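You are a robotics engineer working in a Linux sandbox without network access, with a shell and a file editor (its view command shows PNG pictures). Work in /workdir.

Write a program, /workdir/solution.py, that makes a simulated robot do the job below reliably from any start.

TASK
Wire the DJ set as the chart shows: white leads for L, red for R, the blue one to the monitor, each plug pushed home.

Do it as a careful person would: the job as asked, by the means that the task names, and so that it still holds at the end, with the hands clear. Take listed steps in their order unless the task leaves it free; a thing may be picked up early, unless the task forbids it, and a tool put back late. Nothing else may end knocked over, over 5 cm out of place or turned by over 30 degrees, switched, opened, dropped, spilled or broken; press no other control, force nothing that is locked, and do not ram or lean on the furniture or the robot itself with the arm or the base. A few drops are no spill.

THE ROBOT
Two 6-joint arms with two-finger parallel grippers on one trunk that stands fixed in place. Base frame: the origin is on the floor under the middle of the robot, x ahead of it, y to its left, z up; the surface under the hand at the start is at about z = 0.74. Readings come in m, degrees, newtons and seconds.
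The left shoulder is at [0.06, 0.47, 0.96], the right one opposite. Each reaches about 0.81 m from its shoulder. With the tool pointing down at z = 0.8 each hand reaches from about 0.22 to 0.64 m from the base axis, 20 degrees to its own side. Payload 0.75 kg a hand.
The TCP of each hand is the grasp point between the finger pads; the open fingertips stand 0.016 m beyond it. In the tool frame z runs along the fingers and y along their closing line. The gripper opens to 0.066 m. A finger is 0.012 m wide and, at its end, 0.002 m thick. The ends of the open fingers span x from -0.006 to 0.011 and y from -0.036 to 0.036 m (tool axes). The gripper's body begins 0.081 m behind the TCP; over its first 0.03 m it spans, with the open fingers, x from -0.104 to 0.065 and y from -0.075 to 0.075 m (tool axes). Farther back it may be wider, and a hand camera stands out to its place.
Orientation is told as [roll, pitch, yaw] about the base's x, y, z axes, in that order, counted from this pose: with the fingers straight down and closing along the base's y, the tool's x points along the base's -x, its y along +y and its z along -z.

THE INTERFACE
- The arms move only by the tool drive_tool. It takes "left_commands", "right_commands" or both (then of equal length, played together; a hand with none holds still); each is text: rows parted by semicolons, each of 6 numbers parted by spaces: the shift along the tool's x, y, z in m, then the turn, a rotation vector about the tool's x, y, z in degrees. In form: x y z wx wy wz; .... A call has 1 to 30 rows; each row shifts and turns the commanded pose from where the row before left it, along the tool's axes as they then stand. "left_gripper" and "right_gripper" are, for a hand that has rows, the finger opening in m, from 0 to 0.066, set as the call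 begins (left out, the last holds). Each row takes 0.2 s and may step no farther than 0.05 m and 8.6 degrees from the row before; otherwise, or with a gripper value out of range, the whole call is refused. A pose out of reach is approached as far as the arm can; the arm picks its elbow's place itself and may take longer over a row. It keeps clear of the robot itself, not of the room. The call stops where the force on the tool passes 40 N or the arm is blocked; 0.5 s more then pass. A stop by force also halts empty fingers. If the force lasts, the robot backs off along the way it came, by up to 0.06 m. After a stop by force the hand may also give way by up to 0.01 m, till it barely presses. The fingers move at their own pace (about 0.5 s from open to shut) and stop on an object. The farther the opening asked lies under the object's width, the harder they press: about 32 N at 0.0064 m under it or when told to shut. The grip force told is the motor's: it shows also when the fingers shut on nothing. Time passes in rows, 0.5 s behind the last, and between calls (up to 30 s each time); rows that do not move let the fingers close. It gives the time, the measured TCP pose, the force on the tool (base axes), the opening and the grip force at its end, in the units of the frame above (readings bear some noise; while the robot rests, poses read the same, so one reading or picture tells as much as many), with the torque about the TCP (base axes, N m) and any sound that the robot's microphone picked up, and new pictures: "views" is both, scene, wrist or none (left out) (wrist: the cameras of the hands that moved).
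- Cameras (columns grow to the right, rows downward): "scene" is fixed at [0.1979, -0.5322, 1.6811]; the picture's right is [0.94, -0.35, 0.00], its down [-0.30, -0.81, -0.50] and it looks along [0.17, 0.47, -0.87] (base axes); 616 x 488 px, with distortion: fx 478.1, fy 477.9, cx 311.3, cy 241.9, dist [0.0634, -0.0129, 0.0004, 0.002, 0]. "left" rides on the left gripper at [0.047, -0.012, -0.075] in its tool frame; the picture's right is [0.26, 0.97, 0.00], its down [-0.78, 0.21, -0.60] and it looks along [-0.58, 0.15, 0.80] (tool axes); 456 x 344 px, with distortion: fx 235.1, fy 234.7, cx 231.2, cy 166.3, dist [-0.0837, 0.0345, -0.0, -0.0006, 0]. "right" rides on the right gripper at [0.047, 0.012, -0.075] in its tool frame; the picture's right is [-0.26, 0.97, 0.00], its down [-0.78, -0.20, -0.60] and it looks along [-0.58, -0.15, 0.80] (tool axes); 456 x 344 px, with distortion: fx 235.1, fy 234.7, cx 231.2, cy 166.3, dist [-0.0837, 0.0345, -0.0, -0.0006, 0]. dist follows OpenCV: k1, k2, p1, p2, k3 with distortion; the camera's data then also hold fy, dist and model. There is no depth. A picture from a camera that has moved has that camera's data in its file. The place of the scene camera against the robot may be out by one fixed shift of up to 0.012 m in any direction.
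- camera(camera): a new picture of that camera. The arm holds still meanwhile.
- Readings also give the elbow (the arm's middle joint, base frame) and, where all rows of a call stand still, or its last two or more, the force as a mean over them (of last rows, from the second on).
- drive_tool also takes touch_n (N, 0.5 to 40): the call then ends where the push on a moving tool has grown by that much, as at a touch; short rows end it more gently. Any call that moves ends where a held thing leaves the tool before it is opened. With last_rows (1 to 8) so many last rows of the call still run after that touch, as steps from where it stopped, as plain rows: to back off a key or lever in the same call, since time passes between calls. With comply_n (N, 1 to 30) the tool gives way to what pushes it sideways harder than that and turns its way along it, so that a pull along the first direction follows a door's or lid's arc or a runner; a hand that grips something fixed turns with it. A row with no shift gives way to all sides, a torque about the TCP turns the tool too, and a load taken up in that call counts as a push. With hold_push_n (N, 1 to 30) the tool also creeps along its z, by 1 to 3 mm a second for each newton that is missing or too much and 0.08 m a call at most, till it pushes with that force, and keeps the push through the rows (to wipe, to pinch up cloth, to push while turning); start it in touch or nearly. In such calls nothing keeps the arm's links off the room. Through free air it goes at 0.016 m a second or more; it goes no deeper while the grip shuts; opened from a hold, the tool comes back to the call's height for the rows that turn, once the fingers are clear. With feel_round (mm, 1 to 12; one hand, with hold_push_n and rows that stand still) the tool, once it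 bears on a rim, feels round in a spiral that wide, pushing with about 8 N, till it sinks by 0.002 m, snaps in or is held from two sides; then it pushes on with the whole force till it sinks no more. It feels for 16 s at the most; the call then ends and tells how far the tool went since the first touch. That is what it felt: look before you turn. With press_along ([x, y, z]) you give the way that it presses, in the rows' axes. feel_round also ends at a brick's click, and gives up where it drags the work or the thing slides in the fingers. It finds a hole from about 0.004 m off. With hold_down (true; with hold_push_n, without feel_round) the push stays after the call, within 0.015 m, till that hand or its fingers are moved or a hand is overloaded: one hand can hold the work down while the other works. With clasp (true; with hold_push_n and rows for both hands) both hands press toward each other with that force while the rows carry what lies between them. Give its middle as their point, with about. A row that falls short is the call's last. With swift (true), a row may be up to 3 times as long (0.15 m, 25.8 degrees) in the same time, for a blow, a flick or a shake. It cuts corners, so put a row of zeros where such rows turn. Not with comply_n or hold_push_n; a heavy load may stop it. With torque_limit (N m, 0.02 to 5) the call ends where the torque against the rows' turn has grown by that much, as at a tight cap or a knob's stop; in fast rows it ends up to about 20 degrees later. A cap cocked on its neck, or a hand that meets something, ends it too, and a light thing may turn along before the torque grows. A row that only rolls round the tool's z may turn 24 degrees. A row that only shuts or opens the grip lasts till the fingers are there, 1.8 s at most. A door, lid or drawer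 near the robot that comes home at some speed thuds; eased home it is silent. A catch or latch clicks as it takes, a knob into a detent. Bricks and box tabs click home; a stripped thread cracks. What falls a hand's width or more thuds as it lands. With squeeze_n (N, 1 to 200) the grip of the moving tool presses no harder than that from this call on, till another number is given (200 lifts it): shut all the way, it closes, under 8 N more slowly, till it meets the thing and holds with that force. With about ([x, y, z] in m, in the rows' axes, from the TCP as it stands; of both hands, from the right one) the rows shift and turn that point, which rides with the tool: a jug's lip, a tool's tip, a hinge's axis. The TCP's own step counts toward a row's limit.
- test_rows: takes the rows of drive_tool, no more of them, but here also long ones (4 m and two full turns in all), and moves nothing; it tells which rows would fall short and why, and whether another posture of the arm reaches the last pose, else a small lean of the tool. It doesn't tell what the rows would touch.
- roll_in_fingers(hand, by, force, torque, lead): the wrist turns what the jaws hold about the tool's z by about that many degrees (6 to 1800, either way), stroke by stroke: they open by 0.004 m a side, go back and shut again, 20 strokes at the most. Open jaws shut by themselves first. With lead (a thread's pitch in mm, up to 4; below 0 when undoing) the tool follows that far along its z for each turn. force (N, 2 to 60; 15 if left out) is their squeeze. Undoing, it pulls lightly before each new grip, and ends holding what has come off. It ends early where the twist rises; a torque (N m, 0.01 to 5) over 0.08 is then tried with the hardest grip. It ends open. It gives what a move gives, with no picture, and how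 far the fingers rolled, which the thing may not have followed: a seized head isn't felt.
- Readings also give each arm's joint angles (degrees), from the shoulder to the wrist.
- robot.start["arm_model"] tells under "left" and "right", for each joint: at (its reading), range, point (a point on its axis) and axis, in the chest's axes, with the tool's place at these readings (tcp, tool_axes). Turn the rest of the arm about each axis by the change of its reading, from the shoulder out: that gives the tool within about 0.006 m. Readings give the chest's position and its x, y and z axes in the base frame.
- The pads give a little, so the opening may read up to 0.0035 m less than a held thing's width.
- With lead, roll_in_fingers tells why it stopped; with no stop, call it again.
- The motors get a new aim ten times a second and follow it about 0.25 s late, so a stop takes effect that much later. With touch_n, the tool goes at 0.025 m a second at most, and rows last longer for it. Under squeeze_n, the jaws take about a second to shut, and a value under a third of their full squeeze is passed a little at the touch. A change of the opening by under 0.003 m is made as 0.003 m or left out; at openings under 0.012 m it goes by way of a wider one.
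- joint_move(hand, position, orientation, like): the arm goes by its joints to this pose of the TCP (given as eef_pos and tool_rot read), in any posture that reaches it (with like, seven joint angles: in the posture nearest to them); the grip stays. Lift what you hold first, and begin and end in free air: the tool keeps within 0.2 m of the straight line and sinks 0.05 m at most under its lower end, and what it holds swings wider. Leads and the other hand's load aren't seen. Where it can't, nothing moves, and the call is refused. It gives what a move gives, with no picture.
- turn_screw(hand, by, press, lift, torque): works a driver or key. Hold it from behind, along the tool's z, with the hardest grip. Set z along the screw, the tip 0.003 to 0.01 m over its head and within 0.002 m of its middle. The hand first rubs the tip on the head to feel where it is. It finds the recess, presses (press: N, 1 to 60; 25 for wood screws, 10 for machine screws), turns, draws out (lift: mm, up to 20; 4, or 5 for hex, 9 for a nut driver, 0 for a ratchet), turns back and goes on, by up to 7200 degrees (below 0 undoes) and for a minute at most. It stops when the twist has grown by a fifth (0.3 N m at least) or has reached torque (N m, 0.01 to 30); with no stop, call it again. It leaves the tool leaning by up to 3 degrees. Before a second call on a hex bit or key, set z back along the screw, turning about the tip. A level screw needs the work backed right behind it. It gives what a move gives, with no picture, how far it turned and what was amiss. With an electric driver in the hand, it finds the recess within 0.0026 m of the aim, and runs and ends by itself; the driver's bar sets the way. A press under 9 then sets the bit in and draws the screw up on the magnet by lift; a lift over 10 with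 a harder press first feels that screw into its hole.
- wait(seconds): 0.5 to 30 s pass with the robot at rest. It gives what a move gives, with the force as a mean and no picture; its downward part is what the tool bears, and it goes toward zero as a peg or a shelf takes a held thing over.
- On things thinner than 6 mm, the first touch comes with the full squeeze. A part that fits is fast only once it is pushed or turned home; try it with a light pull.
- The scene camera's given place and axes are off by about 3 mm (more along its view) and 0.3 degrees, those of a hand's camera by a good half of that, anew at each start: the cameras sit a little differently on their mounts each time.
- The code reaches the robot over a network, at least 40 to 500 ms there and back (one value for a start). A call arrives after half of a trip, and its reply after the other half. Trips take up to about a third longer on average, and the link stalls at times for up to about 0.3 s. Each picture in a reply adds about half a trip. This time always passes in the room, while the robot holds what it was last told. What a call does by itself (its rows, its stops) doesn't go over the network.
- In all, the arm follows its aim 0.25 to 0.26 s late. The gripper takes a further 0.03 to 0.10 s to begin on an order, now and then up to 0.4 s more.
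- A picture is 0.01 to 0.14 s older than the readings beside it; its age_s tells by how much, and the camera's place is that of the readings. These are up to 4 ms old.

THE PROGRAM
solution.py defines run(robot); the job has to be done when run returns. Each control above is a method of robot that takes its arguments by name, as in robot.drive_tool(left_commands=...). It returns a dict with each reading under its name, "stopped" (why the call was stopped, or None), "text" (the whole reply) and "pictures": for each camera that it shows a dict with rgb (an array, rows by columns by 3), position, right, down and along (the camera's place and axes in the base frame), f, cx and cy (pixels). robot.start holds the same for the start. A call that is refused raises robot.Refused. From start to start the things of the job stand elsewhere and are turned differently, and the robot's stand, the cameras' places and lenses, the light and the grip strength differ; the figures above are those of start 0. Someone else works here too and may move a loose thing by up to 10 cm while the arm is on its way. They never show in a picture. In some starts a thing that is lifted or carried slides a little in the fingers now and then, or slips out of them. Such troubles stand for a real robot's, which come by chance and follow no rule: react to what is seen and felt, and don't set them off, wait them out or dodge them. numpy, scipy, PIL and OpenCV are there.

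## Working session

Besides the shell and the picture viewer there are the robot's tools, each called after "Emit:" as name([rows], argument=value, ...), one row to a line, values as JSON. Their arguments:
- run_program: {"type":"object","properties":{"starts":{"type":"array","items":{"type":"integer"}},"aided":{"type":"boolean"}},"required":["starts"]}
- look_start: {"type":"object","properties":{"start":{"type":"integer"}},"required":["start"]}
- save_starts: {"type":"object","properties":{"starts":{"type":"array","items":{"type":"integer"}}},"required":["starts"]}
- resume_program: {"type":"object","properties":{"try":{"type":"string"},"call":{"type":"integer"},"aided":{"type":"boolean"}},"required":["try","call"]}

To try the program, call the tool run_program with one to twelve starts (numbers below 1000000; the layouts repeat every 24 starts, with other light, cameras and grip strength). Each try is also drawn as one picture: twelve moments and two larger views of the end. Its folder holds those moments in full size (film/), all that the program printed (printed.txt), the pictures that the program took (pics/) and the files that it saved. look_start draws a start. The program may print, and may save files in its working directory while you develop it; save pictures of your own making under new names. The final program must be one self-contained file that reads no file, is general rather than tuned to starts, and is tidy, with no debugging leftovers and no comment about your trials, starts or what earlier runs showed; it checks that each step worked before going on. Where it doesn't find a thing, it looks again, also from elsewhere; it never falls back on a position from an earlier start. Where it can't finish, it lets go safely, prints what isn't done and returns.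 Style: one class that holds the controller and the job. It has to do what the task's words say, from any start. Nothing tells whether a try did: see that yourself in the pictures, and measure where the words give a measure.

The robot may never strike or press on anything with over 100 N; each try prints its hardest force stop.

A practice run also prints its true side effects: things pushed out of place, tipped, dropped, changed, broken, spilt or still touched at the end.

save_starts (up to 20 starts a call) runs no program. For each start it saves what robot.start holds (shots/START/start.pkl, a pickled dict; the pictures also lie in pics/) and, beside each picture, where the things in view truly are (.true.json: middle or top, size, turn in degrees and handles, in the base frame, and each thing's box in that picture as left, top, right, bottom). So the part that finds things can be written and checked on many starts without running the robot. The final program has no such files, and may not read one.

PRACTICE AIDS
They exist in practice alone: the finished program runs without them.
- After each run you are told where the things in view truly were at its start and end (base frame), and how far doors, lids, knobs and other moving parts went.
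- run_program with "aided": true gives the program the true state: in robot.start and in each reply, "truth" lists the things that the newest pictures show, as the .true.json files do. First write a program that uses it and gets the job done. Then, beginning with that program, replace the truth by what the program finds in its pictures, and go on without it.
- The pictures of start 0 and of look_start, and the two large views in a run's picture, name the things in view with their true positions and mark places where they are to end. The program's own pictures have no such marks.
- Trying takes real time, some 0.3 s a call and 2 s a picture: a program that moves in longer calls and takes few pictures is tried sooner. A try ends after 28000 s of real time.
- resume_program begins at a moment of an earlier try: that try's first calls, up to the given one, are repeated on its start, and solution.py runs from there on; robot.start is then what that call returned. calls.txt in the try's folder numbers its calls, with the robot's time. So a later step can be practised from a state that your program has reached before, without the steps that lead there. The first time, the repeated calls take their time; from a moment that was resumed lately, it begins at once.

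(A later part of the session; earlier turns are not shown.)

```bash
cd /workdir/src; cat 30_calib.py 40_track.py
```

```text
    # ---- Calibration ----

    @staticmethod
    def sighting(view, centre):
        """A point in the camera's axes, which stays valid when the calibration changes."""
        return (centre - view.place) @ view.axes

    @staticmethod
    def seen_at(view, sighting, height):
        """Where a sighting's ray meets this height."""
        ray = view.axes @ sighting
        return view.place + ray * (height - view.place[2]) / ray[2]

    @staticmethod
    def find_row(rings, near=None):
        """The places of all sockets in the row that suits most of these (colour, centre) rings."""
        along = np.outer([s.along for s in SOCKETS.values()], Y)
        centres = np.array([centre for _, centre in rings])
        alike = np.array([[colour == s.colour for s in SOCKETS.values()] for colour, _ in rings])
        rows = [centres[i] - along[k] + along for i, k in np.argwhere(alike)]
        if near is not None:
            rows = [row for row in rows if abs(row[0, 1] - near[0, 1]) < 0.045] + [near]
        return max(rows, key=lambda row: (
            np.exp(-(norm((centres[:, None] - row) * [0.5, 1, 0]) / 0.02)**2) * alike).max(axis=1).sum())

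    def adjust(self, sightings, landmarks):
        """Fit the arms' joint offsets, the cameras' mounts and the landmarks to all sightings.

        The landmarks are the sockets in their row, then plugs on the table.  A sighting is (view,
        landmark's index, point in the camera's axes, relative doubt of its range).
        """
        views = list({id(s[0]): s[0] for s in sightings}.values())
        which_view = [[id(v) for v in views].index(id(s[0])) for s in sightings]
        which_mark, seen, range_doubt = (np.array([s[k] for s in sightings]) for k in (1, 2, 3))
        devices = np.array([socket.device for socket in SOCKETS.values()])
        stray = np.array([0.04 if DEVICES[name].loose else 0.002 for name in devices])
        in_row = 0.1**2 + (devices[:, None] == devices) * stray**2 + np.diag((0.0002 + 0.1 * stray)**2)
        in_height = 0.002**2 + np.eye(len(devices)) * 0.0003**2
        in_row = np.kron(in_row, np.diag([1, 1, 0])) + np.kron(in_height, np.diag([0, 0, 1]))
        arm_doubt = np.tile(np.repeat([0.04, 0.0015, 0.003], (6, 3, 3)), 2)
        plug_doubt = np.tile([0.1, 0.1, 0.0007], len(landmarks) - len(devices))
        whiten = block_diag(np.diag(1 / arm_doubt), np.linalg.inv(np.linalg.cholesky(in_row)), np.diag(1 / plug_doubt))

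        def misses(x):
            for arm, own in zip(self.arms.values(), x[:24].reshape(2, 12)):
                arm.offset, arm.mount_shift, arm.mount_turn = own[:6].copy(), own[6:9].copy(), own[9:].copy()
            for view in views:
                self.place_camera(view)
            places, axes = np.array([v.place for v in views]), np.array([v.axes for v in views])
            local = np.einsum("ni,nij->nj", x[24:].reshape(-1, 3)[which_mark] - places[which_view], axes[which_view])
            return np.column_stack([(unit(local) - unit(seen)) / 0.002,
                                    (norm(local) / norm(seen) - 1) / range_doubt])

        expected = np.r_[np.zeros(24), np.ravel(landmarks)]
        x = expected.copy()
        x[:24] = np.concatenate([np.r_[a.offset, a.mount_shift, a.mount_turn] for a in self.arms.values()])
        for tolerance in (40, 15, 6, 3, 2, 1.5, 1.5):
            miss, bias = misses(x), whiten @ (x - expected)
            slope = np.zeros(miss.shape + x.shape)
            for k in range(24):
                slope[:, :, k] = (misses(x + 1e-6 * (np.arange(len(x)) == k)) - miss) / 1e-6
            for k in range(3):
                moved = x + 1e-6 * np.r_[np.zeros(24), np.tile(np.eye(3)[k], len(landmarks))]
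                slope[np.arange(len(miss)), :, 24 + 3 * which_mark + k] = (misses(moved) - miss) / 1e-6
            slope, miss_size = np.vstack([slope.reshape(-1, len(x)), whiten]), np.repeat(norm(miss), 4)
            trust = 1 / (1 + np.r_[miss_size / tolerance, bias / 3]**2)
            x -= np.linalg.solve((slope.T * trust) @ slope, (slope.T * trust) @ np.r_[miss.ravel(), bias])
        return x[24:].reshape(-1, 3), np.median(norm(misses(x)[:, :3]))

    def match_rings(self, rings, gate):
        """Name the (view, colour, sighting) rings; their sightings for adjust, and the row."""
        placed = [(colour, self.seen_at(view, sighting, SOCKET_HEIGHT)) for view, colour, sighting in rings]
        row, sightings = self.find_row(placed), []
        for side in SIDES:
            own = [k for k, ring in enumerate(rings) if ring[0].side == side]
            own_row = self.find_row([placed[k] for k in own], row)
            for k in own:
                gaps = [norm((place - placed[k][1]) * [0.5, 1, 0]) + (socket.colour != placed[k][0])
                        for place, socket in zip(own_row, SOCKETS.values())]
                index = int(np.argmin(gaps))
                if gaps[index] < gate + 0.06 * DEVICES[list(SOCKETS.values())[index].device].loose:
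                    sightings.append((rings[k][0], index, rings[k][2], 0.03))
        return sightings, list(row)

    def calibrate(self, views):
        """Calibrate both arms on the rings and plugs in these views and note where the row stands."""
        for heights, gate in (((-0.04, -0.02, 0, 0.02, 0.04), 0.04), ((-0.008, 0.008), 0.02)):
            grid = lattice(np.arange(0.38, 0.7, 0.003), np.arange(-0.3, 0.3, 0.002), np.add(heights, SOCKET_HEIGHT))
            rings = [(view, ring.colour, self.sighting(view, ring.centre))
                     for view in views for ring in self.find_rings(view, grid + Y * view.place[1])]
            if min(sum(ring[0].side == side for ring in rings) for side in SIDES) < 8:
                return False
            self.adjust(*self.match_rings(rings, gate))
        plugs = [(view, plug.colour, self.sighting(view, plug.centre))
                 for view in views for plug in self.find_plugs(view) if plug.share > 0.75]
        for gate in (0.012, 0.005):
            sightings, landmarks = self.match_rings(rings, 0.012)
            colours = [None] * len(landmarks)
            for view, colour, sighting in plugs:
                centre = self.seen_at(view, sighting, TABLE + BODY_RADIUS)
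                gaps = [norm(place - centre) + (colour != c) for place, c in zip(landmarks, colours)] + [gate]
                sightings.append((view, int(np.argmin(gaps)), sighting, 1.0))
                if min(gaps) == gate:
                    landmarks.append(centre)
                    colours.append(colour)
            places, residue = self.adjust(sightings, landmarks)
        for name in DEVICES:
            own = [place for place, socket in zip(places, SOCKETS.values()) if socket.device == name]
            self.devices[name] = Record(centre=np.mean(own, axis=0), heading=0.0, lost=True)
        return residue < 2

    # ---- Keeping track of the plugs ----

    def tour(self, stations, sides=SIDES):
        """Views from these stations; the right hand starts from the last, so the hands stay apart."""
        views = []
        for pair in zip(stations, stations[::-1]):
            goals = {side: self.station(side, *station) for side, station in zip(SIDES, pair) if side in sides}
            self.move({side: self.way(side, *goal) if self.devices else [goal] for side, goal in goals.items()},
                      opening=0.066, look=True)
            views += [self.view(side) for side in goals]
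        return views

    def look_at(self, point, short):
        """A view of a point by the nearer hand."""
        side = min(SIDES, key=lambda s: norm(point - self.arms[s].shoulder))
        self.travel(side, *self.viewpoint(side, point, short), opening=0.066, look=True)
        return self.view(side)

    def loose(self):
        """The plugs that are in no socket."""
        return [plug for name, plug in self.plugs.items() if self.state[name] == "empty"]

    def in_view(self, view, plug):
        """Whether a view shows the whole of a plug's last known place from well above."""
        return plug.centre is not None and unit(view.place - plug.centre)[2] > 0.6 and (
            self.sample(view, plug.centre + np.outer([-0.03, 0, 0.03], plug.axis))[:, SEEN].min() > 0.99)

    def faces(self, view, mouth):
        """Whether a view shows the whole of a socket's place from in front."""
        return norm(mouth - view.place) < 0.4 and unit(mouth - view.place)[0] > 0.55 and (
            self.sample(view, mouth + np.array([Y, -Y, Z, -Z]) * 0.02)[:, SEEN].min() > 0.99)

    def plugs_on_table(self, views, known):
        """The plugs of the known ones' colours that these views show on the table, each from its best view."""
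        taken = [self.socket(name)[0] - self.socket(name)[1] * BODY_HALF
                 for name in SOCKETS if self.state[name] != "empty"]
        found = []
        for view in views:
            fits = self.find_plugs(view, {plug.colour for plug in known})
            for plug in known:
                if self.in_view(view, plug) and all(norm(fit.centre - plug.centre) > 0.012 for fit in fits):
                    fit = self.fit_plug(view, plug.colour, plug.centre, plug.axis)
                    if fit.share > 0.6 and norm(fit.centre - plug.centre) < 0.005:
                        fit.likeness = max(fit.likeness, 0.7)
                        fits.append(fit)
            for fit in fits:
                sight = unit(fit.centre - view.place)
                fit.worth = fit.share + min(fit.likeness, 1.0) - 0.4 * norm(fit.centre - view.place)
                if fit.worth > 1.15 and all(norm(np.cross(centre - view.place, sight)) > 0.012 for centre in taken):
                    found.append(fit)
        plugs = []
        for plug in sorted(found, key=lambda p: -p.worth):
            if not any(p.colour == plug.colour and norm(p.centre - plug.centre) < 0.012 for p in plugs):
                plugs.append(plug)
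        return plugs

    def note(self, views, colours=COLOURS, were=None):
        """Match the plugs in these views to the known ones, so that each keeps its socket.

        Plugs that are dragged along keep their heading.  were holds the known plugs as they lay before.
        """
        known = [plug for plug in self.loose() if plug.colour in colours]
        found = self.plugs_on_table(views, known)
        cost = np.full((len(known), len(found) + len(known)), 9.0)
        for row, plug in enumerate(known):
            if were:
                vars(plug).update(were[plug.socket])
            in_view = any(self.in_view(view, plug) for view in views)
            cost[row, len(found) + row] = 0.45 if plug.sought else 0.1 if in_view or plug.centre is None else 0.02
            plug.seen &= not in_view
            for column, other in enumerate(found):
                if other.colour == plug.colour and self.within_lead(plug, other.centre, 0.04):
                    change, sure = 0.055, np.clip((other.worth - 1.4) / 0.25, 0, 1)
                    if plug.centre is not None:
                        gap = norm(plug.centre - other.centre)
                        change = min(gap, 0.03 + 0.25 * gap) + 0.06 * (1 - plug.axis @ other.axis)
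                    cost[row, column] = change * (4 - 3 * sure) - 0.2 * sure
        for row, column in zip(*linear_sum_assignment(cost)):
            if column < len(found):
                known[row].centre, known[row].axis, known[row].seen = found[column].centre, found[column].axis, True

    def within_lead(self, plug, place, slack):
        """Whether a plug can lie at this place, given where its other end is plugged in."""
        if self.state[MATE[plug.socket]] == "empty":
            return True
        mouth, inward = self.socket(MATE[plug.socket])
        return norm(place - mouth + inward * BODY_HALF) < LEAD_LENGTH + slack

    def survey(self, thorough):
        """Look the table over, and again from elsewhere while a plug is newly missing or, if thorough, any."""
        def missing():
            return [plug for plug in self.loose() if not plug.seen and (thorough or not plug.sought)]

        self.overview, were = [], {plug.socket: dict(vars(plug)) for plug in self.loose()}
        for stations, short in zip(SURVEYS, (0.12, 0.03, 0.22)):
            self.overview += self.tour(stations)
            self.note(self.overview, COLOURS, were)
            for plug in missing()[:3]:
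                if plug.centre is not None and not plug.seen:
                    self.overview.append(self.look_at(plug.centre, short))
                    self.note(self.overview, [plug.colour], were)
            if not missing():
                break
        for plug in self.loose():
            plug.sought = not plug.seen
        self.find_devices(self.overview)
        self.surveyed = True

    def pair_up(self, colour):
        """Share out the plugs of a colour among its sockets by how its untouched leads lie."""
        names = [name for name, socket in SOCKETS.items() if socket.colour == colour]
        middle = self.devices["mixer"].centre[1]

        def cost(plugs):
            total, centres = 0.0, {name: plug.centre for name, plug in zip(names, plugs)}
            for outer, inner in (pair for pair in CHART if pair[0] in names):
                outward, farther = OUTWARD[GOES[outer]], LANE[outer] - 1
                ends = [(centres[name], sense) for name, sense in ((outer, outward), (inner, -outward))
                        if centres[name] is not None]
                total -= sum(20 * sense * (centre[1] - middle) + farther * centre[0] for centre, sense in ends)
                if len(ends) == 2:
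                    span = ends[0][0] - ends[1][0]
                    total += 2 * np.log1p(((norm(span) - LEAD_SPAN) / 0.008)**2) + (span[0] / 0.08)**2
            return total

        for name, plug in zip(names, min(itertools.permutations(self.plugs[name] for name in names), key=cost)):
            self.plugs[name], plug.socket = plug, name

    def find_devices(self, views):
        """Locate by an empty socket the devices that are lost or that these views don't show in their places."""
        for title, device in self.devices.items():
            names = [name for name in SOCKETS if SOCKETS[name].device == title and self.state[name] == "empty"]
            due = [(name, view) for name in names for view in views if self.faces(view, self.socket(name)[0])]
            if due and title != "mixer" and not device.lost:
                device.lost = not any(self.search(name, [view], 0.012, [device.heading]) for name, view in due)
            for short in (None, 0.22, 0.3, 0.16):
                if names and device.lost:
                    views = views + [self.look_at(device.centre, short)] if short else views
                    device.lost = not any(self.locate(name, views) for name in names)

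    def table_grid(self):
        """Places on the table before the row, 1.5 mm apart, at the height of a cord."""
        return lattice(np.arange(0.16, 0.62, 0.0015), np.arange(-0.64, 0.64, 0.0015) + self.devices["mixer"].centre[1],
                       [TABLE + CORD_RADIUS])[:, :, 0]

    def free_places(self, plug):
        """Places where a plug may lie, each with a cost for the cords and other plugs that are there already."""
        grid, mixer = self.table_grid(), self.devices["mixer"].centre
        clutter = grid[np.max([self.clutter(view, grid) for view in self.overview], axis=0) > 0.5]
        offsets = clutter - plug.centre
        clutter = clutter[(np.abs(offsets @ plug.axis) > 0.06) | (norm(np.cross(offsets, plug.axis)) > 0.011)]
        along = np.linspace(-DRAWN["right"], DRAWN["left"], 48) + mixer[1]
        places = lattice(np.arange(mixer[0] - 0.085, 0.24, -0.02), along, [TABLE + BODY_RADIUS]).reshape(-1, 3)
        return [(place, min((norm(clutter - place) < 0.032).sum() / 500, 0.6))
                for place in places if self.within_lead(plug, place, -0.06)]

    def trace(self, plug, count):
        """Points 0.01 m apart along the cord behind a plug, and how surely each of them shows the cord."""
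        grid = self.table_grid()
        tint = np.max([self.table_map(view, grid, True)[..., COLOURS.index(plug.colour)] for view in self.overview], 0)
        tint = np.pad(np.clip(cv2.GaussianBlur(tint, (0, 0), 0.7) / 0.2, 0, 1), 1)

        def shows(points):
            cells = np.clip(np.round((points - grid[0, 0])[..., :2] / 0.0015) + 1, 0, np.array(tint.shape) - 1)
            return tint[cells[..., 0].astype(int), cells[..., 1].astype(int)]

        start = np.r_[(plug.centre + plug.axis * CONE_END)[:2], TABLE + CORD_RADIUS]
        paths, headings, scores = start[None, None], np.array([heading_of(-plug.axis)]), np.zeros(1)
        bends = np.arange(-4, 5) * 7 * DEG
        for _ in range(count):
            headings, paths = (headings[:, None] + bends).ravel(), np.repeat(paths, len(bends), axis=0)
            steps = np.column_stack([np.cos(headings), np.sin(headings), 0 * headings]) * 0.01
            scores = (scores[:, None] - 2 * bends**2).ravel() + sum(
                shows(paths[:, -1] + steps * share) for share in (1 / 3, 2 / 3, 1)) / 3
            best = np.argsort(-scores)[:400]
            paths = np.concatenate([paths, (paths[:, -1] + steps)[:, None]], axis=1)[best]
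            headings, scores = headings[best], scores[best]
        return paths[0], shows(paths[0])
```

```bash
cd /workdir/src; cat 50_pick.py
```

```text
    # ---- Picking up and laying down ----

    def in_hand(self, side):
        """The middle and the axis of the held plug in the base frame."""
        held, (place, rotation) = self.arms[side].held, self.pose(side)
        return place + rotation @ held.centre, rotation @ held.axis

    @staticmethod
    def grasp(plug, tilt, roll, along=GRIP_AT, radius=BODY_RADIUS):
        """The pose in which the shut pads lie on a plug or a piece of cord and the fingertips on the table."""
        rotation = attitude(heading_of(plug.axis), tilt, roll)
        rise = turn(level(heading_of(plug.axis)) * roll) @ Z
        tips = np.vstack([(FINGER[:4] + Y * radius) * [1, sense, 1] for sense in (1, -1)])
        place = plug.centre + plug.axis * along - rotation @ PAD
        place = place + rise * (TABLE - place[2] - (tips @ rotation[2]).min()) / rise[2]
        return Record(place=place, rotation=rotation, rise=rise, tilt=tilt, roll=roll,
                      hover=place + rise * 0.065 - plug.axis * 0.02)

    def plan_grasp(self, side, plug, tilts, most_roll):
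        """The easiest grasp; a roll makes it shallow."""
        options = [self.grasp(plug, tilt, roll * DEG)
                   for tilt in tilts for roll in range(-most_roll, most_roll + 1, 5)]
        for option in options:
            option.cost = abs(option.roll) / (70 * DEG)
            option.poses = [(place, option.rotation)
                            for place in (option.place, option.place + option.rise * 0.03, option.hover)]
        return self.easiest(side, options, 0.026)

    def free_spot(self, view, plug):
        """Where along a plug, and how wide, the fingers find least in their way; whether a cord lies ahead."""
        steps = np.arange(-34, 35) * 0.0015
        local = lattice(steps, steps, [0.0])[:, :, 0]
        clutter = self.clutter(view, plug.centre - Z * 0.002 + local @ turn(Z * heading_of(plug.axis)).T)
        along, aside = local[..., 0], np.abs(local[..., 1])

        liked = ((GRIP_AT, 0.026), (0.001, 0.02), (-0.011, 0.02), (0.009, 0.026))[plug.misgrips % 4]

        def trouble(option):
            swept = (np.abs(along - option[0]) < 0.009) & (aside > 0.0095) & (aside < option[1] / 2 + 0.005)
            return clutter[swept].mean() + (8 + 12 * plug.misgrips) * np.abs(np.subtract(option, liked)).sum()

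        spot, opening = min(itertools.product(np.arange(-0.011, 0.01, 0.002), (0.02, 0.026)), key=trouble)
        ahead = (along > spot) & (along < PIN_TIP + 0.003) & (aside > 0.0095) & (aside < 0.014)
        return spot, opening, clutter[ahead].mean() > 0.06

    def pick(self, side, plug, tilt, most_roll):
        """Take a plug off the table and measure it in the fingers."""
        grasp, expected = self.plan_grasp(side, plug, [tilt], most_roll), Record(**vars(plug))
        plug.balks += 1
        self.travel(side, grasp.hover, grasp.rotation, opening=0.04, look=True)
        view, plug.seen = self.view(side), False
        self.note([view], [plug.colour])
        grasp = self.plan_grasp(side, plug, [tilt], most_roll)
        if (not plug.seen or norm(plug.centre - expected.centre) > 0.03 or plug.axis @ expected.axis < 0.8
                or grasp.ease < -1.8):
            raise RuntimeError("a %s plug is not where it was" % plug.colour)
        spot, opening, covered = self.free_spot(view, plug)
        grasp = self.grasp(plug, tilt, grasp.roll, spot)
        self.move({side: [(grasp.place + grasp.rise * 0.024, grasp.rotation)]}, 0.015, opening=opening, look=True)
        near = self.fit_plug(self.view(side), plug.colour, plug.centre, plug.axis)
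        if near.share > 0.6:
            plug.centre, plug.axis = near.centre, near.axis
        grasp = self.grasp(plug, tilt, grasp.roll, spot)
        poses, sink = [(grasp.place + grasp.rise * 0.016, grasp.rotation)], 0.002
        for _ in range(3):
            self.feel(side, poses + [(grasp.place - Z * sink, grasp.rotation)], 0.005)
            short = self.pose(side)[0][2] - grasp.place[2]
            if short < 0.0012 + 0.008 * abs(grasp.roll):
                break
            poses, sink = [], sink + 0.002
        self.grip(side, 0.0)
        if not self.lift(side, plug, grasp.rise, covered):
            plug.misgrips, plug.seen = plug.misgrips + 1, False
            self.release(side)
            raise RuntimeError("the fingers did not get a %s plug alone" % plug.colour)
        plug.balks = 0

    def lift(self, side, plug, rise, covered):
        """Lift the gripped plug, from under a cord if it is covered; False if the fingers hold something else."""
        def fits():
            return abs(self.reply[side + "_opening"] - 0.0126) < 0.0022

        (place, rotation), back = self.pose(side), level(heading_of(plug.axis)) * -0.05 * covered
        if self.reply[side + "_opening"] > 0.0148:
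            self.feel(side, [(place + rise * 0.012 - plug.axis * 0.02, rotation)], 0.004)
        if not fits():
            return False
        self.arms[side].held = Record(plug=plug, centre=(plug.centre - place) @ rotation * [1, 0, 1],
                                      axis=unit(plug.axis @ rotation * [1, 0, 1]), doubt=0.001)
        poses = [(place + back + rise * 0.004, rotation)] if covered else []
        self.move({side: poses + [(place + back + rise * 0.055, rotation)]}, 0.015, look=True)
        if self.measure_held(self.view(side)) and fits():
            return True
        self.feel(side, [(place + back + rise * 0.006, rotation)], 0.01)
        return False

    def measure_held(self, view):
        """Measure the held plug and hide it in the view; it counts as shifted only if that fits clearly better."""
        held, (place, rotation), soft = self.arms[view.side].held, view.tool, Record(**vars(view))
        soft.layers = cv2.GaussianBlur(view.layers, (0, 0), 0.5)
        soft.layers[..., SEEN] = 1
        self.hide_finger(soft, -OUTWARD[view.side])

        def fit(slide, pitch, doubt):
            axis = rotation @ turn(Y * pitch * DEG) @ held.axis
            return self.fit_plug(soft, held.plug.colour, place + rotation @ held.centre + axis * slide, axis,
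                                 -rotation[:, 2], doubt * np.array([1, 0.3, 0.6, 5, 20]), shaded=True)

        best = fit(0, 0, held.doubt)
        needed = best.share + (0.15 if held.doubt < 0.001 else 0.08)
        for slide, pitch in itertools.product((0, -0.005, 0.005, -0.011, 0.011), (0, -10, 10)):
            other = fit(slide, pitch, 0.002) if needed < 0.9 else best
            if other.share > needed:
                best, needed = other, other.share + 0.03
        if best.share > 0.5:
            held.centre, held.axis, held.doubt = (best.centre - place) @ rotation, best.axis @ rotation, 0.0002
        self.hide_plug(view, place + rotation @ held.centre, rotation @ held.axis)
        return best.share > 0.5

    @staticmethod
    def holding(held, centre, heading, roll):
        """The tool's pose that puts the held plug level at this place and heading."""
        swing = np.cross(held.axis, -X)
        rotation = attitude(heading, 0.0, roll) @ turn(swing * np.arccos(-held.axis[0]) / max(norm(swing), 1e-9))
        return centre - rotation @ held.centre, rotation

    def lay_down(self, side, aim=None):
        """Lay the held plug on a free spot near the aim, or near the hand, from which it can go to its socket."""
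        held = self.arms[side].held
        plug, (centre, axis), best = held.plug, aim or self.in_hand(side), None
        spots = [Record(centre=place, axis=way, cost=norm(place - centre) + 0.1 * norm(way - axis) + crowding)
                 for place, crowding in self.free_places(plug) for way in map(level, np.arange(-90, 91, 30) * DEG)]
        for spot in sorted(spots, key=lambda s: s.cost):
            if best and 0.6 - 2 * spot.cost <= best.worth:
                break
            option = self.easiest(side, [
                Record(cost=abs(roll) / 60, poses=[self.holding(held, spot.centre, heading_of(spot.axis), roll * DEG)])
                for roll in (0, -10, 10)], 0.026)
            if option.ease > 0:
                option.ease = min(self.plan(spot, plug.socket).ease, 0.6)
            option.spot, option.worth = spot, max(option.ease, -0.5 - 3 * (option.room < 0.33)) - 2 * spot.cost
            if not best or option.worth > best.worth:
                best = option
        place, rotation = best.poses[0]
        self.travel(side, place + Z * 0.02, rotation)
        self.feel(side, [(place + Z * 0.001, rotation)], 0.005)
        plug.centre, plug.axis, plug.seen, plug.laid = best.spot.centre, best.spot.axis, False, True
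        self.release(side)
        self.follow(plug)

    def follow(self, plug):
        """Expect a lead's other plug to have been drawn after this one."""
        mate = self.plugs[MATE[plug.socket]]
        if mate.centre is not None and norm(mate.centre - plug.centre) > LEAD_LENGTH:
            mate.axis = unit(mate.centre - plug.centre)
            mate.centre, mate.seen = plug.centre + mate.axis * LEAD_SPAN, False

    def release(self, side):
        """Open the fingers and draw them up, off the plug and clear of the cords."""
        self.arms[side].held = None
        self.grip(side, 0.026)
        place, rotation = self.pose(side)
        rise, back = unit(Z - rotation[:, 1] * rotation[2, 1]), rotation[:, 0] * [1, 1, 0]
        self.move({side: [(place + rise * up + back * aft, rotation)
                          for up, aft in ((0.02, 0.0), (0.05, 0.012), (0.1, 0.025))]}, 0.015)

    def plan_cord_grasp(self, plug):
        """The easiest grasp of a free piece of the cord behind a plug, or None if no cord is seen there."""
        (points, shown), options = self.trace(plug, 20), []
        liked = (0.05, 0.1, 0.15)[plug.tugs % 3]
        for k in range(2, len(points) - 1):
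            if shown[:k + 2].mean() > 0.6 and shown[k - 1:k + 2].min() > 0.5:
                axis, patch = unit(points[k - 1] - points[k + 1]), lattice(*[np.arange(-24, 25)] * 2, [0]) * 0.0015
                along, aside = np.abs(patch[:, :, 0] @ axis), norm(np.cross(patch[:, :, 0], axis))
                clutter = np.max([self.clutter(view, points[k] + patch[:, :, 0]) for view in self.overview], axis=0)
                crowding = clutter[(along < 0.012) & (aside > 0.006) & (aside < 0.02)].mean()
                for sense, tilt, roll in itertools.product((1, -1), (0, 20), (0, -15, 15)):
                    piece = Record(centre=points[k], axis=axis * sense)
                    option = self.grasp(piece, tilt * DEG, roll * DEG, 0.0, CORD_RADIUS)
                    option.point = points[k]
                    option.cost = 1.5 * crowding + 2 * abs(k * 0.01 - CONE_END - liked) + abs(roll) / 70
                    option.poses = [(option.place + option.rise * up, option.rotation) for up in (0, 0.03, 0.07)]
                    options.append(option)
        return options and max((self.easiest(side, [Record(**vars(option)) for option in options], 0.022)
                                for side in SIDES), key=lambda option: option.ease)

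    def tug(self, plug):
        """Drag a plug that can't be taken to a free place by its cord."""
        grasp, drags, face = self.plan_cord_grasp(plug), [], self.devices["mixer"].centre[0]
        plug.tugs, plug.balks = plug.tugs + 1, 1
        if not grasp:
            plug.tries += 4
            raise RuntimeError("neither a %s plug nor its cord is seen" % plug.colour)
        side, span = grasp.side, norm(grasp.point - plug.centre)
        for place, crowding in self.free_places(plug):
            end = place + unit(place - plug.centre) * span
            if 0.05 < norm(place - plug.centre) < 0.2 and self.within_lead(plug, end, -0.06 - span):
                shift = (end - grasp.point) * [1, 1, 0]
                drags.append(Record(centre=place, cost=crowding + 2 * norm(shift) + 4 * max(end[0] + 0.19 - face, 0),
                                    poses=[(grasp.place + shift + Z * 0.01, grasp.rotation)]))
        drag = self.easiest(side, drags, 0.022)
        if not drag or min(grasp.ease, drag.ease) < -1.9:
            raise RuntimeError("the cord of a %s plug is out of reach" % plug.colour)
        self.travel(side, *grasp.poses[2], opening=0.022)
        self.feel(side, [grasp.poses[1], (grasp.place - Z * 0.003, grasp.rotation)], 0.006)
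        self.grip(side, 0.0)
        if self.reply[side + "_opening"] > 0.0006:
            self.move({side: [(grasp.place + grasp.rise * 0.02, grasp.rotation), drag.poses[0]]}, 0.015)
            plug.centre, plug.axis = drag.centre, unit(plug.centre - drag.centre)
        plug.seen = plug.sought = False
        self.release(side)
```

```bash
cd /workdir/src; cat 60_insert.py 70_job.py
```

```text
    # ---- Plugging in ----

    def at_socket(self, held, name, gap, roll):
        """The tool's pose that holds a plug on a socket's axis, with this gap between tip and face."""
        mouth, inward = self.socket(name)
        return self.holding(held, mouth - inward * (gap + PIN_TIP), heading_of(inward), roll)

    def plan_push(self, side, held, name):
        """The easiest roll for pushing a held plug home."""
        options = [Record(roll=roll * DEG, cost=abs(roll) / 160,
                          poses=[self.at_socket(held, name, gap, roll * DEG) for gap in (HOME, 0.025)])
                   for roll in range(-35, 36, 7)]
        state, self.state[name] = self.state[name], "empty"
        best = self.easiest(side, options, 0.02)
        self.state[name] = state
        return best

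    @staticmethod
    def usual_hold(tilt, along=GRIP_AT, deeper=0.0):
        """How a plug lies in fingers that have this tilt to it and reach this much farther round it."""
        axis = np.array([-np.cos(tilt), 0.0, np.sin(tilt)])
        return Record(centre=PAD - Z * deeper - axis * along, axis=axis, doubt=0.001)

    def tip_offset(self, side, name):
        """The gap between the held plug's tip and a socket's face, and the tip's miss of its axis."""
        (centre, axis), (mouth, inward) = self.in_hand(side), self.socket(name)
        offset = centre + axis * PIN_TIP - mouth
        return -offset @ inward, offset - inward * (offset @ inward)

    def line_up(self, side, name):
        """Bring the held plug's tip before a socket, by sight; the roll that was chosen.

        The first looks are from a little aside, so that the ring shows between the fingers.
        """
        held, device = self.arms[side].held, self.devices[SOCKETS[name].device]
        place, rotation = self.at_socket(held, name, 0.07, self.plan_push(side, held, name).roll)
        self.travel(side, place + rotation @ Y * -0.011 * OUTWARD[side], rotation, look=True)
        views = [self.view(side)]
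        self.measure_held(views[0])
        if not (self.search(name, views, 0.016, [device.heading]) and self.refine(name, views)):
            device.lost = True
            raise RuntimeError("the socket %s is not seen" % name)
        plan = self.plan_push(side, held, name)
        if plan.ease < -1.85:
            raise RuntimeError("this grip does not reach %s" % name)
        for gap, aside in ((0.03, 0.007), (0.012, 0.0)):
            place, rotation = self.at_socket(held, name, gap, plan.roll)
            place = place + rotation @ (np.cross(Y, held.axis) * 0.7 - Y * OUTWARD[side]) * aside
            self.move({side: [(place - level(device.heading) * 0.008, rotation), (place, rotation)]}, 0.008, look=True)
            views.append(self.view(side))
            self.measure_held(views[-1])
            if not self.refine(name, views):
                raise RuntimeError("the socket %s was lost from sight" % name)
        return plan.roll

    def push(self, side, name, roll, force, lean):
        """Push along a socket's axis and lean a little: each joint is bent by just the share that it bears."""
        arm, inward = self.arms[side], self.socket(name)[1]
        place, rotation = self.at_socket(arm.held, name, self.tip_offset(side, name)[0] - 0.004, roll)
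        q, load = self.solve(side, place, rotation), force * inward + lean
        jacobian = self.forward(side, q + arm.offset, True)
        bend = jacobian.T @ np.r_[load, np.cross(rotation @ arm.held.centre, load)] / STIFFNESS
        sliding = np.clip(np.linalg.solve(jacobian, np.r_[inward, 0, 0, 0]) / 0.5, -1, 1)
        sag, play = self.slack(side, q)
        command = q + sag + play * sliding + bend
        self.send({side: [(arm.command + command) / 2, command, command]})

    def press(self, side, name, roll, goal, force, most, yield_from=np.inf):
        """Push on, harder when the plug sticks; the force that got its gap under goal, or None.

        A plug jams when it is pressed sideways, so from the given force on the hand leans away from that.
        """
        gap, inward, lean = self.tip_offset(side, name)[0], self.socket(name)[1], np.zeros(3)
        while gap > goal:
            if force > most or self.snapped or self.reply["stopped"] or self.reply[side + "_opening"] < 0.002:
                return None
            self.push(side, name, roll, force, lean)
            before, gap = gap, self.tip_offset(side, name)[0]
            if before - gap < 0.0015:
                felt = np.array(self.reply[side + "_wrist_force"])
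                lean = np.clip(lean + 0.7 * (felt - inward * (felt @ inward)) * (force >= yield_from), -15, 15)
                force += 4
        return force

    def ease_off(self, side, **options):
        q = self.joints(side)
        self.send({side: list(np.linspace(self.arms[side].command, q + self.slack(side, q)[0], 3)[1:])}, **options)

    def enter(self, side, name, roll):
        """Put the pin into the hole before it; False if it only meets the face.

        Pictures tell directions better than distances, so a touch corrects the socket's distance.
        """
        arm, device = self.arms[side], self.devices[SOCKETS[name].device]
        held, inward, nearer = arm.held, level(device.heading), HALO[SOCKETS[name].colour]
        self.snapped = False
        for aside, up in ((0, 0.5), (0, 0.5), (0, 2.5), (0, -1.5), (2, 0.5), (-2, 0.5)):
            (place, rotation), aim = self.pose(side), (np.cross(Z, inward) * aside + Z * up) / 1000
            sight = self.socket(name)[0] - place - rotation @ arm.mount[0]
            device.centre += aim - sight * nearer / (sight @ inward)
            for gaps in ([0.005], [0.012, 0.005], [0.012, 0.005]):
                self.move({side: [self.at_socket(held, name, gap, roll) for gap in gaps]}, 0.003)
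                if norm(self.tip_offset(side, name)[1]) < 0.001:
                    break
            self.feel(side, [self.at_socket(held, name, -0.003, roll)], 0.002)
            self.press(side, name, roll, -0.009, 0, 4)
            stall = self.tip_offset(side, name)[0]
            if stall < -0.003 and self.press(side, name, roll, max(stall - 0.004, -0.014), 4,
                                             16 if stall < -0.007 else 12):
                return True
            place, rotation = self.pose(side)
            device.centre -= aim
            self.move({side: [self.at_socket(held, name, max(stall, 0) + 0.012, roll)]}, 0.005, look=True)
            view = self.view(side)
            self.measure_held(view)
            self.refine(name, [view])
            tip = place + rotation @ (held.centre + held.axis * PIN_TIP)
            nearer = np.clip((self.socket(name)[0] - tip) @ inward + 0.001, -0.003, 0.005)
        return False

    def push_home(self, side, name, roll):
        """Push the held plug until it snaps or slides in the fingers, and follow a device that gives way."""
        held, device = self.arms[side].held, self.devices[SOCKETS[name].device]
        stood, lay, force = device.centre.copy(), held.centre, 4
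        for _ in range(8):
            force = self.press(side, name, roll, HOME - 0.004, force, 36, 16)
            self.ease_off(side, look=True)
            if not self.measure_held(self.view(side)):
                break
            beyond = HOME - self.tip_offset(side, name)[0]
            if beyond > 0.003:
                device.centre += level(device.heading) * (beyond + 0.004 * (not self.snapped))
            if self.snapped or force is None or norm(held.centre - lay) > 0.008 or norm(device.centre - stood) > 0.05:
                break
        device.lost |= norm(device.centre - stood) > 0.005

    def plug_in(self, side, name):
        """Plug the held plug into a socket and let go of it."""
        for _ in range(2):
            roll = self.line_up(side, name)
            if self.enter(side, name, roll):
                self.push_home(side, name, roll)
                if self.snapped or self.tip_offset(side, name)[0] < -0.015 or self.reply[side + "_opening"] < 0.01:
                    self.state[name] = "home" if self.snapped else "in"
                    return self.release(side)
                self.move({side: [self.at_socket(self.arms[side].held, name, 0.03, roll)]}, 0.005)
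                break
        self.devices[SOCKETS[name].device].lost = True
        raise RuntimeError("the pin did not go into %s" % name)

    # ---- Checking ----

    def inspect(self, name, view):
        """The gap of the plug that a view shows in a socket, or None; notes where its device has got to."""
        (mouth, inward), colour, plug = self.socket(name), SOCKETS[name].colour, None
        for aside, out in itertools.product((0, -0.007, 0.007, -0.014, 0.014), np.arange(-2, 5) * 0.005):
            if not plug or plug.share < 0.85:
                fit = self.fit_plug(view, colour, mouth + np.cross(Z, inward) * aside - inward * (BODY_HALF + out),
                                    inward, Z, (0.005, 0.003, 0.0007, 8 * DEG, 2 * DEG), bare=False, shaded=True)
                plug = fit if not plug or fit.share > plug.share + 0.03 else plug
        if plug.share < 0.6:
            return None
        self.hide_plug(view, plug.centre, plug.axis, False)
        ring = max((self.fit_ring([view], colour, plug.centre + plug.axis * (BODY_HALF + out), heading_of(plug.axis),
                                  (0.01, 0.01, 0.001, 0.001)) for out in np.arange(5) * 0.005), key=lambda r: r.share)
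        if ring.share < 0.5:
            return None
        device = self.devices[SOCKETS[name].device]
        if abs(ring.heading - device.heading) > 5 * DEG and SOCKETS[name].device != "mixer":
            device.heading = ring.heading
        device.centre += ring.centre - self.socket(name)[0]
        lines = np.column_stack([plug.axis, unit(view.place - ring.centre)])
        return np.linalg.lstsq(lines, ring.centre - plug.centre, rcond=None)[0][0] - PIN_TIP

    def check(self, name):
        """Look how a plug sits in its socket, and push it home from behind unless it is."""
        self.checks[name] += 1
        plug, holds = self.plugs[name], [self.usual_hold(degrees * DEG, SHOVE_AT, 0.005) for degrees in (20, 28, 36)]
        plan, held = max(((self.plan_push(side, held, name), held) for held in holds for side in SIDES),
                         key=lambda pair: pair[0].ease)
        side, inward, gap, views = plan.side, self.socket(name)[1], None, []
        for back, aside, up in ((0.015, 0.0, 0.04), (0.0, 0.012, 0.07), (0.04, -0.012, 0.04)):
            place, rotation = self.at_socket(held, name, HOME + back, plan.roll)
            self.travel(side, place + np.cross(Z, inward) * aside + Z * up, rotation, opening=0.05, look=True)
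            views.append(self.view(side))
            gap = self.inspect(name, self.view(side))
            if gap is not None:
                break
        if gap is None and len(self.search(name, views, 0.02, [heading_of(inward)])) > 1:
            self.state[name], plug.seen = "empty", False
            plug.centre, plug.axis = np.r_[(self.socket(name)[0] - inward * 0.05)[:2], TABLE + BODY_RADIUS], inward
            raise RuntimeError("the plug has come out of %s" % name)
        if self.state[name] == "home" and (gap is None or gap < HOME + 0.003):
            self.state[name] = "checked"
            return
        gap = HOME + 0.012 if gap is None else gap
        place, rotation = self.at_socket(held, name, gap, plan.roll)
        self.move({side: [(place + Z * 0.03, rotation)]}, 0.015, opening=0.024)
        self.feel(side, [(place + Z * 0.01, rotation), (place, rotation)], 0.005)
        self.grip(side, 0.0)
        self.arms[side].held, held.plug, self.snapped = held, plug, False
        self.press(side, name, plan.roll, HOME - 0.016, 0, 36, 0)
        self.ease_off(side)
        self.state[name] = "home" if self.snapped or gap < HOME + 0.002 and self.checks[name] > 2 else "in"
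        self.release(side)

    # ---- The job ----

    def prepare(self):
        """Calibrate the arms, find the devices and the plugs and choose a socket for each plug."""
        views = self.tour(CALIBRATION_TOUR)
        for stations in SURVEYS:
            self.overview = self.tour(stations)
            views += self.overview
            if self.calibrate(views):
                self.note(views)
                self.find_devices(views)
                if not all(plug.seen for plug in self.loose()):
                    self.survey(True)
                for colour in COLOURS:
                    self.pair_up(colour)
                self.surveyed = True
                return True
        raise RuntimeError("the row of devices was not found")

    def plan(self, plug, name):
        """The arm and tilt with which a plug is most easily both taken and pushed home."""
        plans = []
        for side, degrees in itertools.product(SIDES, (12, 18, 24, 30, 36)):
            grasp = self.plan_grasp(side, plug, [degrees * DEG], 20)
            if grasp.ease > 0:
                grasp.ease = min(grasp.ease, self.plan_push(side, self.usual_hold(grasp.tilt), name).ease)
                grasp.ease *= 1 - abs(degrees - 22) / 80 if grasp.ease > 0 else 1
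            plans.append(grasp)
        return max(plans, key=lambda plan: plan.ease)

    def outward(self, plug):
        """How far a plug lies from the mixer's middle toward the side that its lead goes to."""
        return (plug.centre[1] - self.devices["mixer"].centre[1]) * OUTWARD[GOES[plug.socket]]

    def to_draw(self, plug):
        """Whether this is the outer plug of a loose lead whose other plug is not yet clear of the middle."""
        mate = self.plugs[MATE[plug.socket]]
        if plug.socket not in LANE or self.state[mate.socket] != "empty" or plug.draws > 7 or mate.laid and mate.seen:
            return False
        end = self.outward(mate) + LEAD_SPAN if mate.seen else self.outward(plug)
        return end < DRAWN[GOES[plug.socket]] - 0.04

    def blocking(self, plug):
        """The loose plug that would lie worst under or beyond this one's cord once that is in.

        Gives it with the harm, from 0 to 1, and the place where it would be out of the way.
        """
        socket, mouth = SOCKETS[plug.socket], self.socket(plug.socket)[0]
        worst = Record(plug=None, harm=0.0)
        for other in self.loose():
            if other is not plug and other.centre is not None:
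                sense, (out, aside, _) = np.sign(SOCKETS[other.socket].along - socket.along), mouth - other.centre
                shortfall = (0.07 if out < 0.08 else 0.045) + aside * sense
                harm = np.clip(shortfall / 0.045, 0, 1)
                harm *= np.clip((0.2 - out) / 0.04, 0, 1) if socket.device == "mixer" else 1
                if harm > worst.harm:
                    worst = Record(plug=other, harm=harm, place=other.centre + Y * sense * (shortfall + 0.04))
        return worst

    def urgency(self, plug):
        """Leads are drawn out from the nearest on; then the mixer is wired from the farthest on, and the rest."""
        if self.to_draw(plug):
            rank = 8 - plug.centre[0] - (not plug.seen)
        else:
            rank = (SOCKETS[plug.socket].device == "mixer") * (3 + plug.centre[0]) - self.blocking(plug).harm
        return rank - 2 * (plug.tries // 6)

    def any_grasp(self, plug, liked=None):
        """The easiest grasp of a plug that is only to be moved, by the liked arm if that can."""
        grasps = [self.plan_grasp(side, plug, np.array([30, 20, 40, 10, 0]) * DEG, 35) for side in SIDES]
        return max(grasps, key=lambda grasp: grasp.ease + (grasp.side == liked))

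    def take(self, plug, liked=None):
        """Pick up a plug that is only to be moved; the arm's side."""
        grasp = self.any_grasp(plug, liked)
        if grasp.ease < -1.9:
            plug.balks = 2
            raise RuntimeError("a %s plug is out of reach" % plug.colour)
        self.pick(grasp.side, plug, grasp.tilt, 35)
        return grasp.side

    def draw_out(self, plug):
        """Draw a lead a stretch toward its side and note which lead of the other side it catches and drags along.

        The other hand holds back a lead that it has caught before.
        """
        side, mate, caught = GOES[plug.socket], self.plugs[MATE[plug.socket]], self.plugs.get(plug.caught)
        before = {other.socket: self.outward(other) for other in self.loose()
                  if other.seen and GOES[other.socket] != side}
        plug.draws += 1
        if plug.caught in before and caught.balks == 0 and self.outward(plug) + self.outward(caught) > 0.4 and all(
                self.any_grasp(own, GOES[own.socket]).side == GOES[own.socket] for own in (plug, caught)):
            self.take(caught, OTHER[side])
        rest = DRAWN[side] - self.outward(plug)
        aim = plug.centre + Y * OUTWARD[side] * (rest if rest < 0.25 else rest / 2)
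        aim[0] += (mate.centre[0] - aim[0]) / 2 if mate.seen else 0
        self.lay_down(self.take(plug, side), (aim, Y * OUTWARD[side]))
        self.let_go()
        self.survey(False)
        drag, name = max(((place - self.outward(self.plugs[name]), name) for name, place in before.items()),
                         default=(0, None))
        if drag > 0.05:
            plug.caught = name if name in LANE else MATE[name]
            self.plugs[plug.caught].caught = plug.socket

    def connect(self, plug):
        """Take a plug to its socket or, if that is awkward from where it lies, to a better place."""
        blocked = self.blocking(plug)
        if blocked.harm > 0.6 and blocked.plug.seen and blocked.plug.shifts < 1:
            blocked.plug.shifts += 1
            return self.lay_down(self.take(blocked.plug), (blocked.place, blocked.plug.axis))
        if DEVICES[SOCKETS[plug.socket].device].loose:
            self.find_devices([self.look_at(self.socket(plug.socket)[0], 0.22)])
        plan = self.plan(plug, plug.socket)
        if plan.ease < (0 if plug.laid else 0.4):
            return self.lay_down(self.take(plug))
        self.pick(plan.side, plug, plan.tilt, 20)
        held = self.arms[plan.side].held
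        if held.axis @ self.usual_hold(plan.tilt).axis < np.cos(14 * DEG) or (
                self.plan_push(plan.side, held, plug.socket).ease < -1.8):
            return self.lay_down(plan.side)
        self.plug_in(plan.side, plug.socket)

    def next_plug(self, loose):
        """Look round and return the most urgent of these plugs; if that isn't seen, look again thoroughly."""
        for thorough in (False, True):
            if thorough or not self.surveyed:
                self.survey(thorough)
            plug = max((plug for plug in loose if plug.centre is not None), key=self.urgency, default=None)
            if plug and (plug.seen or thorough):
                return plug
        for plug in loose:
            plug.tries += 5
        raise RuntimeError("no plug is found to go on with")

    def step(self):
        """Do the next piece of the job; False if none is left."""
        unsure = [name for name, state in self.state.items() if state in ("in", "home") and self.checks[name] < 8]
        urgent = [name for name in unsure if self.state[name] == "in"]
        loose = [plug for plug in self.loose() if plug.tries < 15]
        if urgent or unsure and not loose:
            self.check((urgent or unsure)[0])
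        elif loose:
            plug = self.next_plug(loose)
            hard = plug.balks > 1 or not plug.seen
            action = self.tug if hard else self.draw_out if self.to_draw(plug) else self.connect
            plug.tries += action != self.draw_out
            self.surveyed = False
            action(plug)
        return bool(unsure or loose)

    def let_go(self):
        """Lay down whatever is held, or note where it fell, and steady an arm that was stopped."""
        for side, arm in self.arms.items():
            if arm.held and self.reply[side + "_opening"] < 0.004:
                centre, axis = self.in_hand(side)
                plug, arm.held = arm.held.plug, None
                plug.centre, plug.axis, plug.seen = np.r_[centre[:2], TABLE + BODY_RADIUS], axis, False
            if arm.adrift:
                place, rotation = self.pose(side)
                if place[2] < 0.86:
                    self.move({side: [(place + Z * 0.04 - X * 0.02, rotation)]}, 0.012)
                self.anchor(side)
            if arm.held:
                self.lay_down(side)

    def withdraw(self):
        self.tour(SURVEYS[0][:1])
        return True

    def attempt(self, action):
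        """The result of an action begun with free hands, or None after a setback."""
        try:
            self.let_go()
            return action()
        except (RuntimeError, self.robot.Refused) as setback:
            print("Setback:", setback)
            return None

    def wire(self):
        """Do the job, take the hands away and print what isn't done."""
        if self.attempt(self.prepare) or self.attempt(self.prepare):
            for _ in range(120):
                if self.attempt(self.step) is False:
                    break
        if not any(self.attempt(self.withdraw) for _ in range(3)):
            for side in SIDES:
                self.grip(side, 0.03)
        undone = [name for name, state in self.state.items() if state not in ("home", "checked")]
        print("Not done: " + ", ".join(undone) if undone else "All plugs are home.")


def run(robot):
    Wiring(robot).wire()
```

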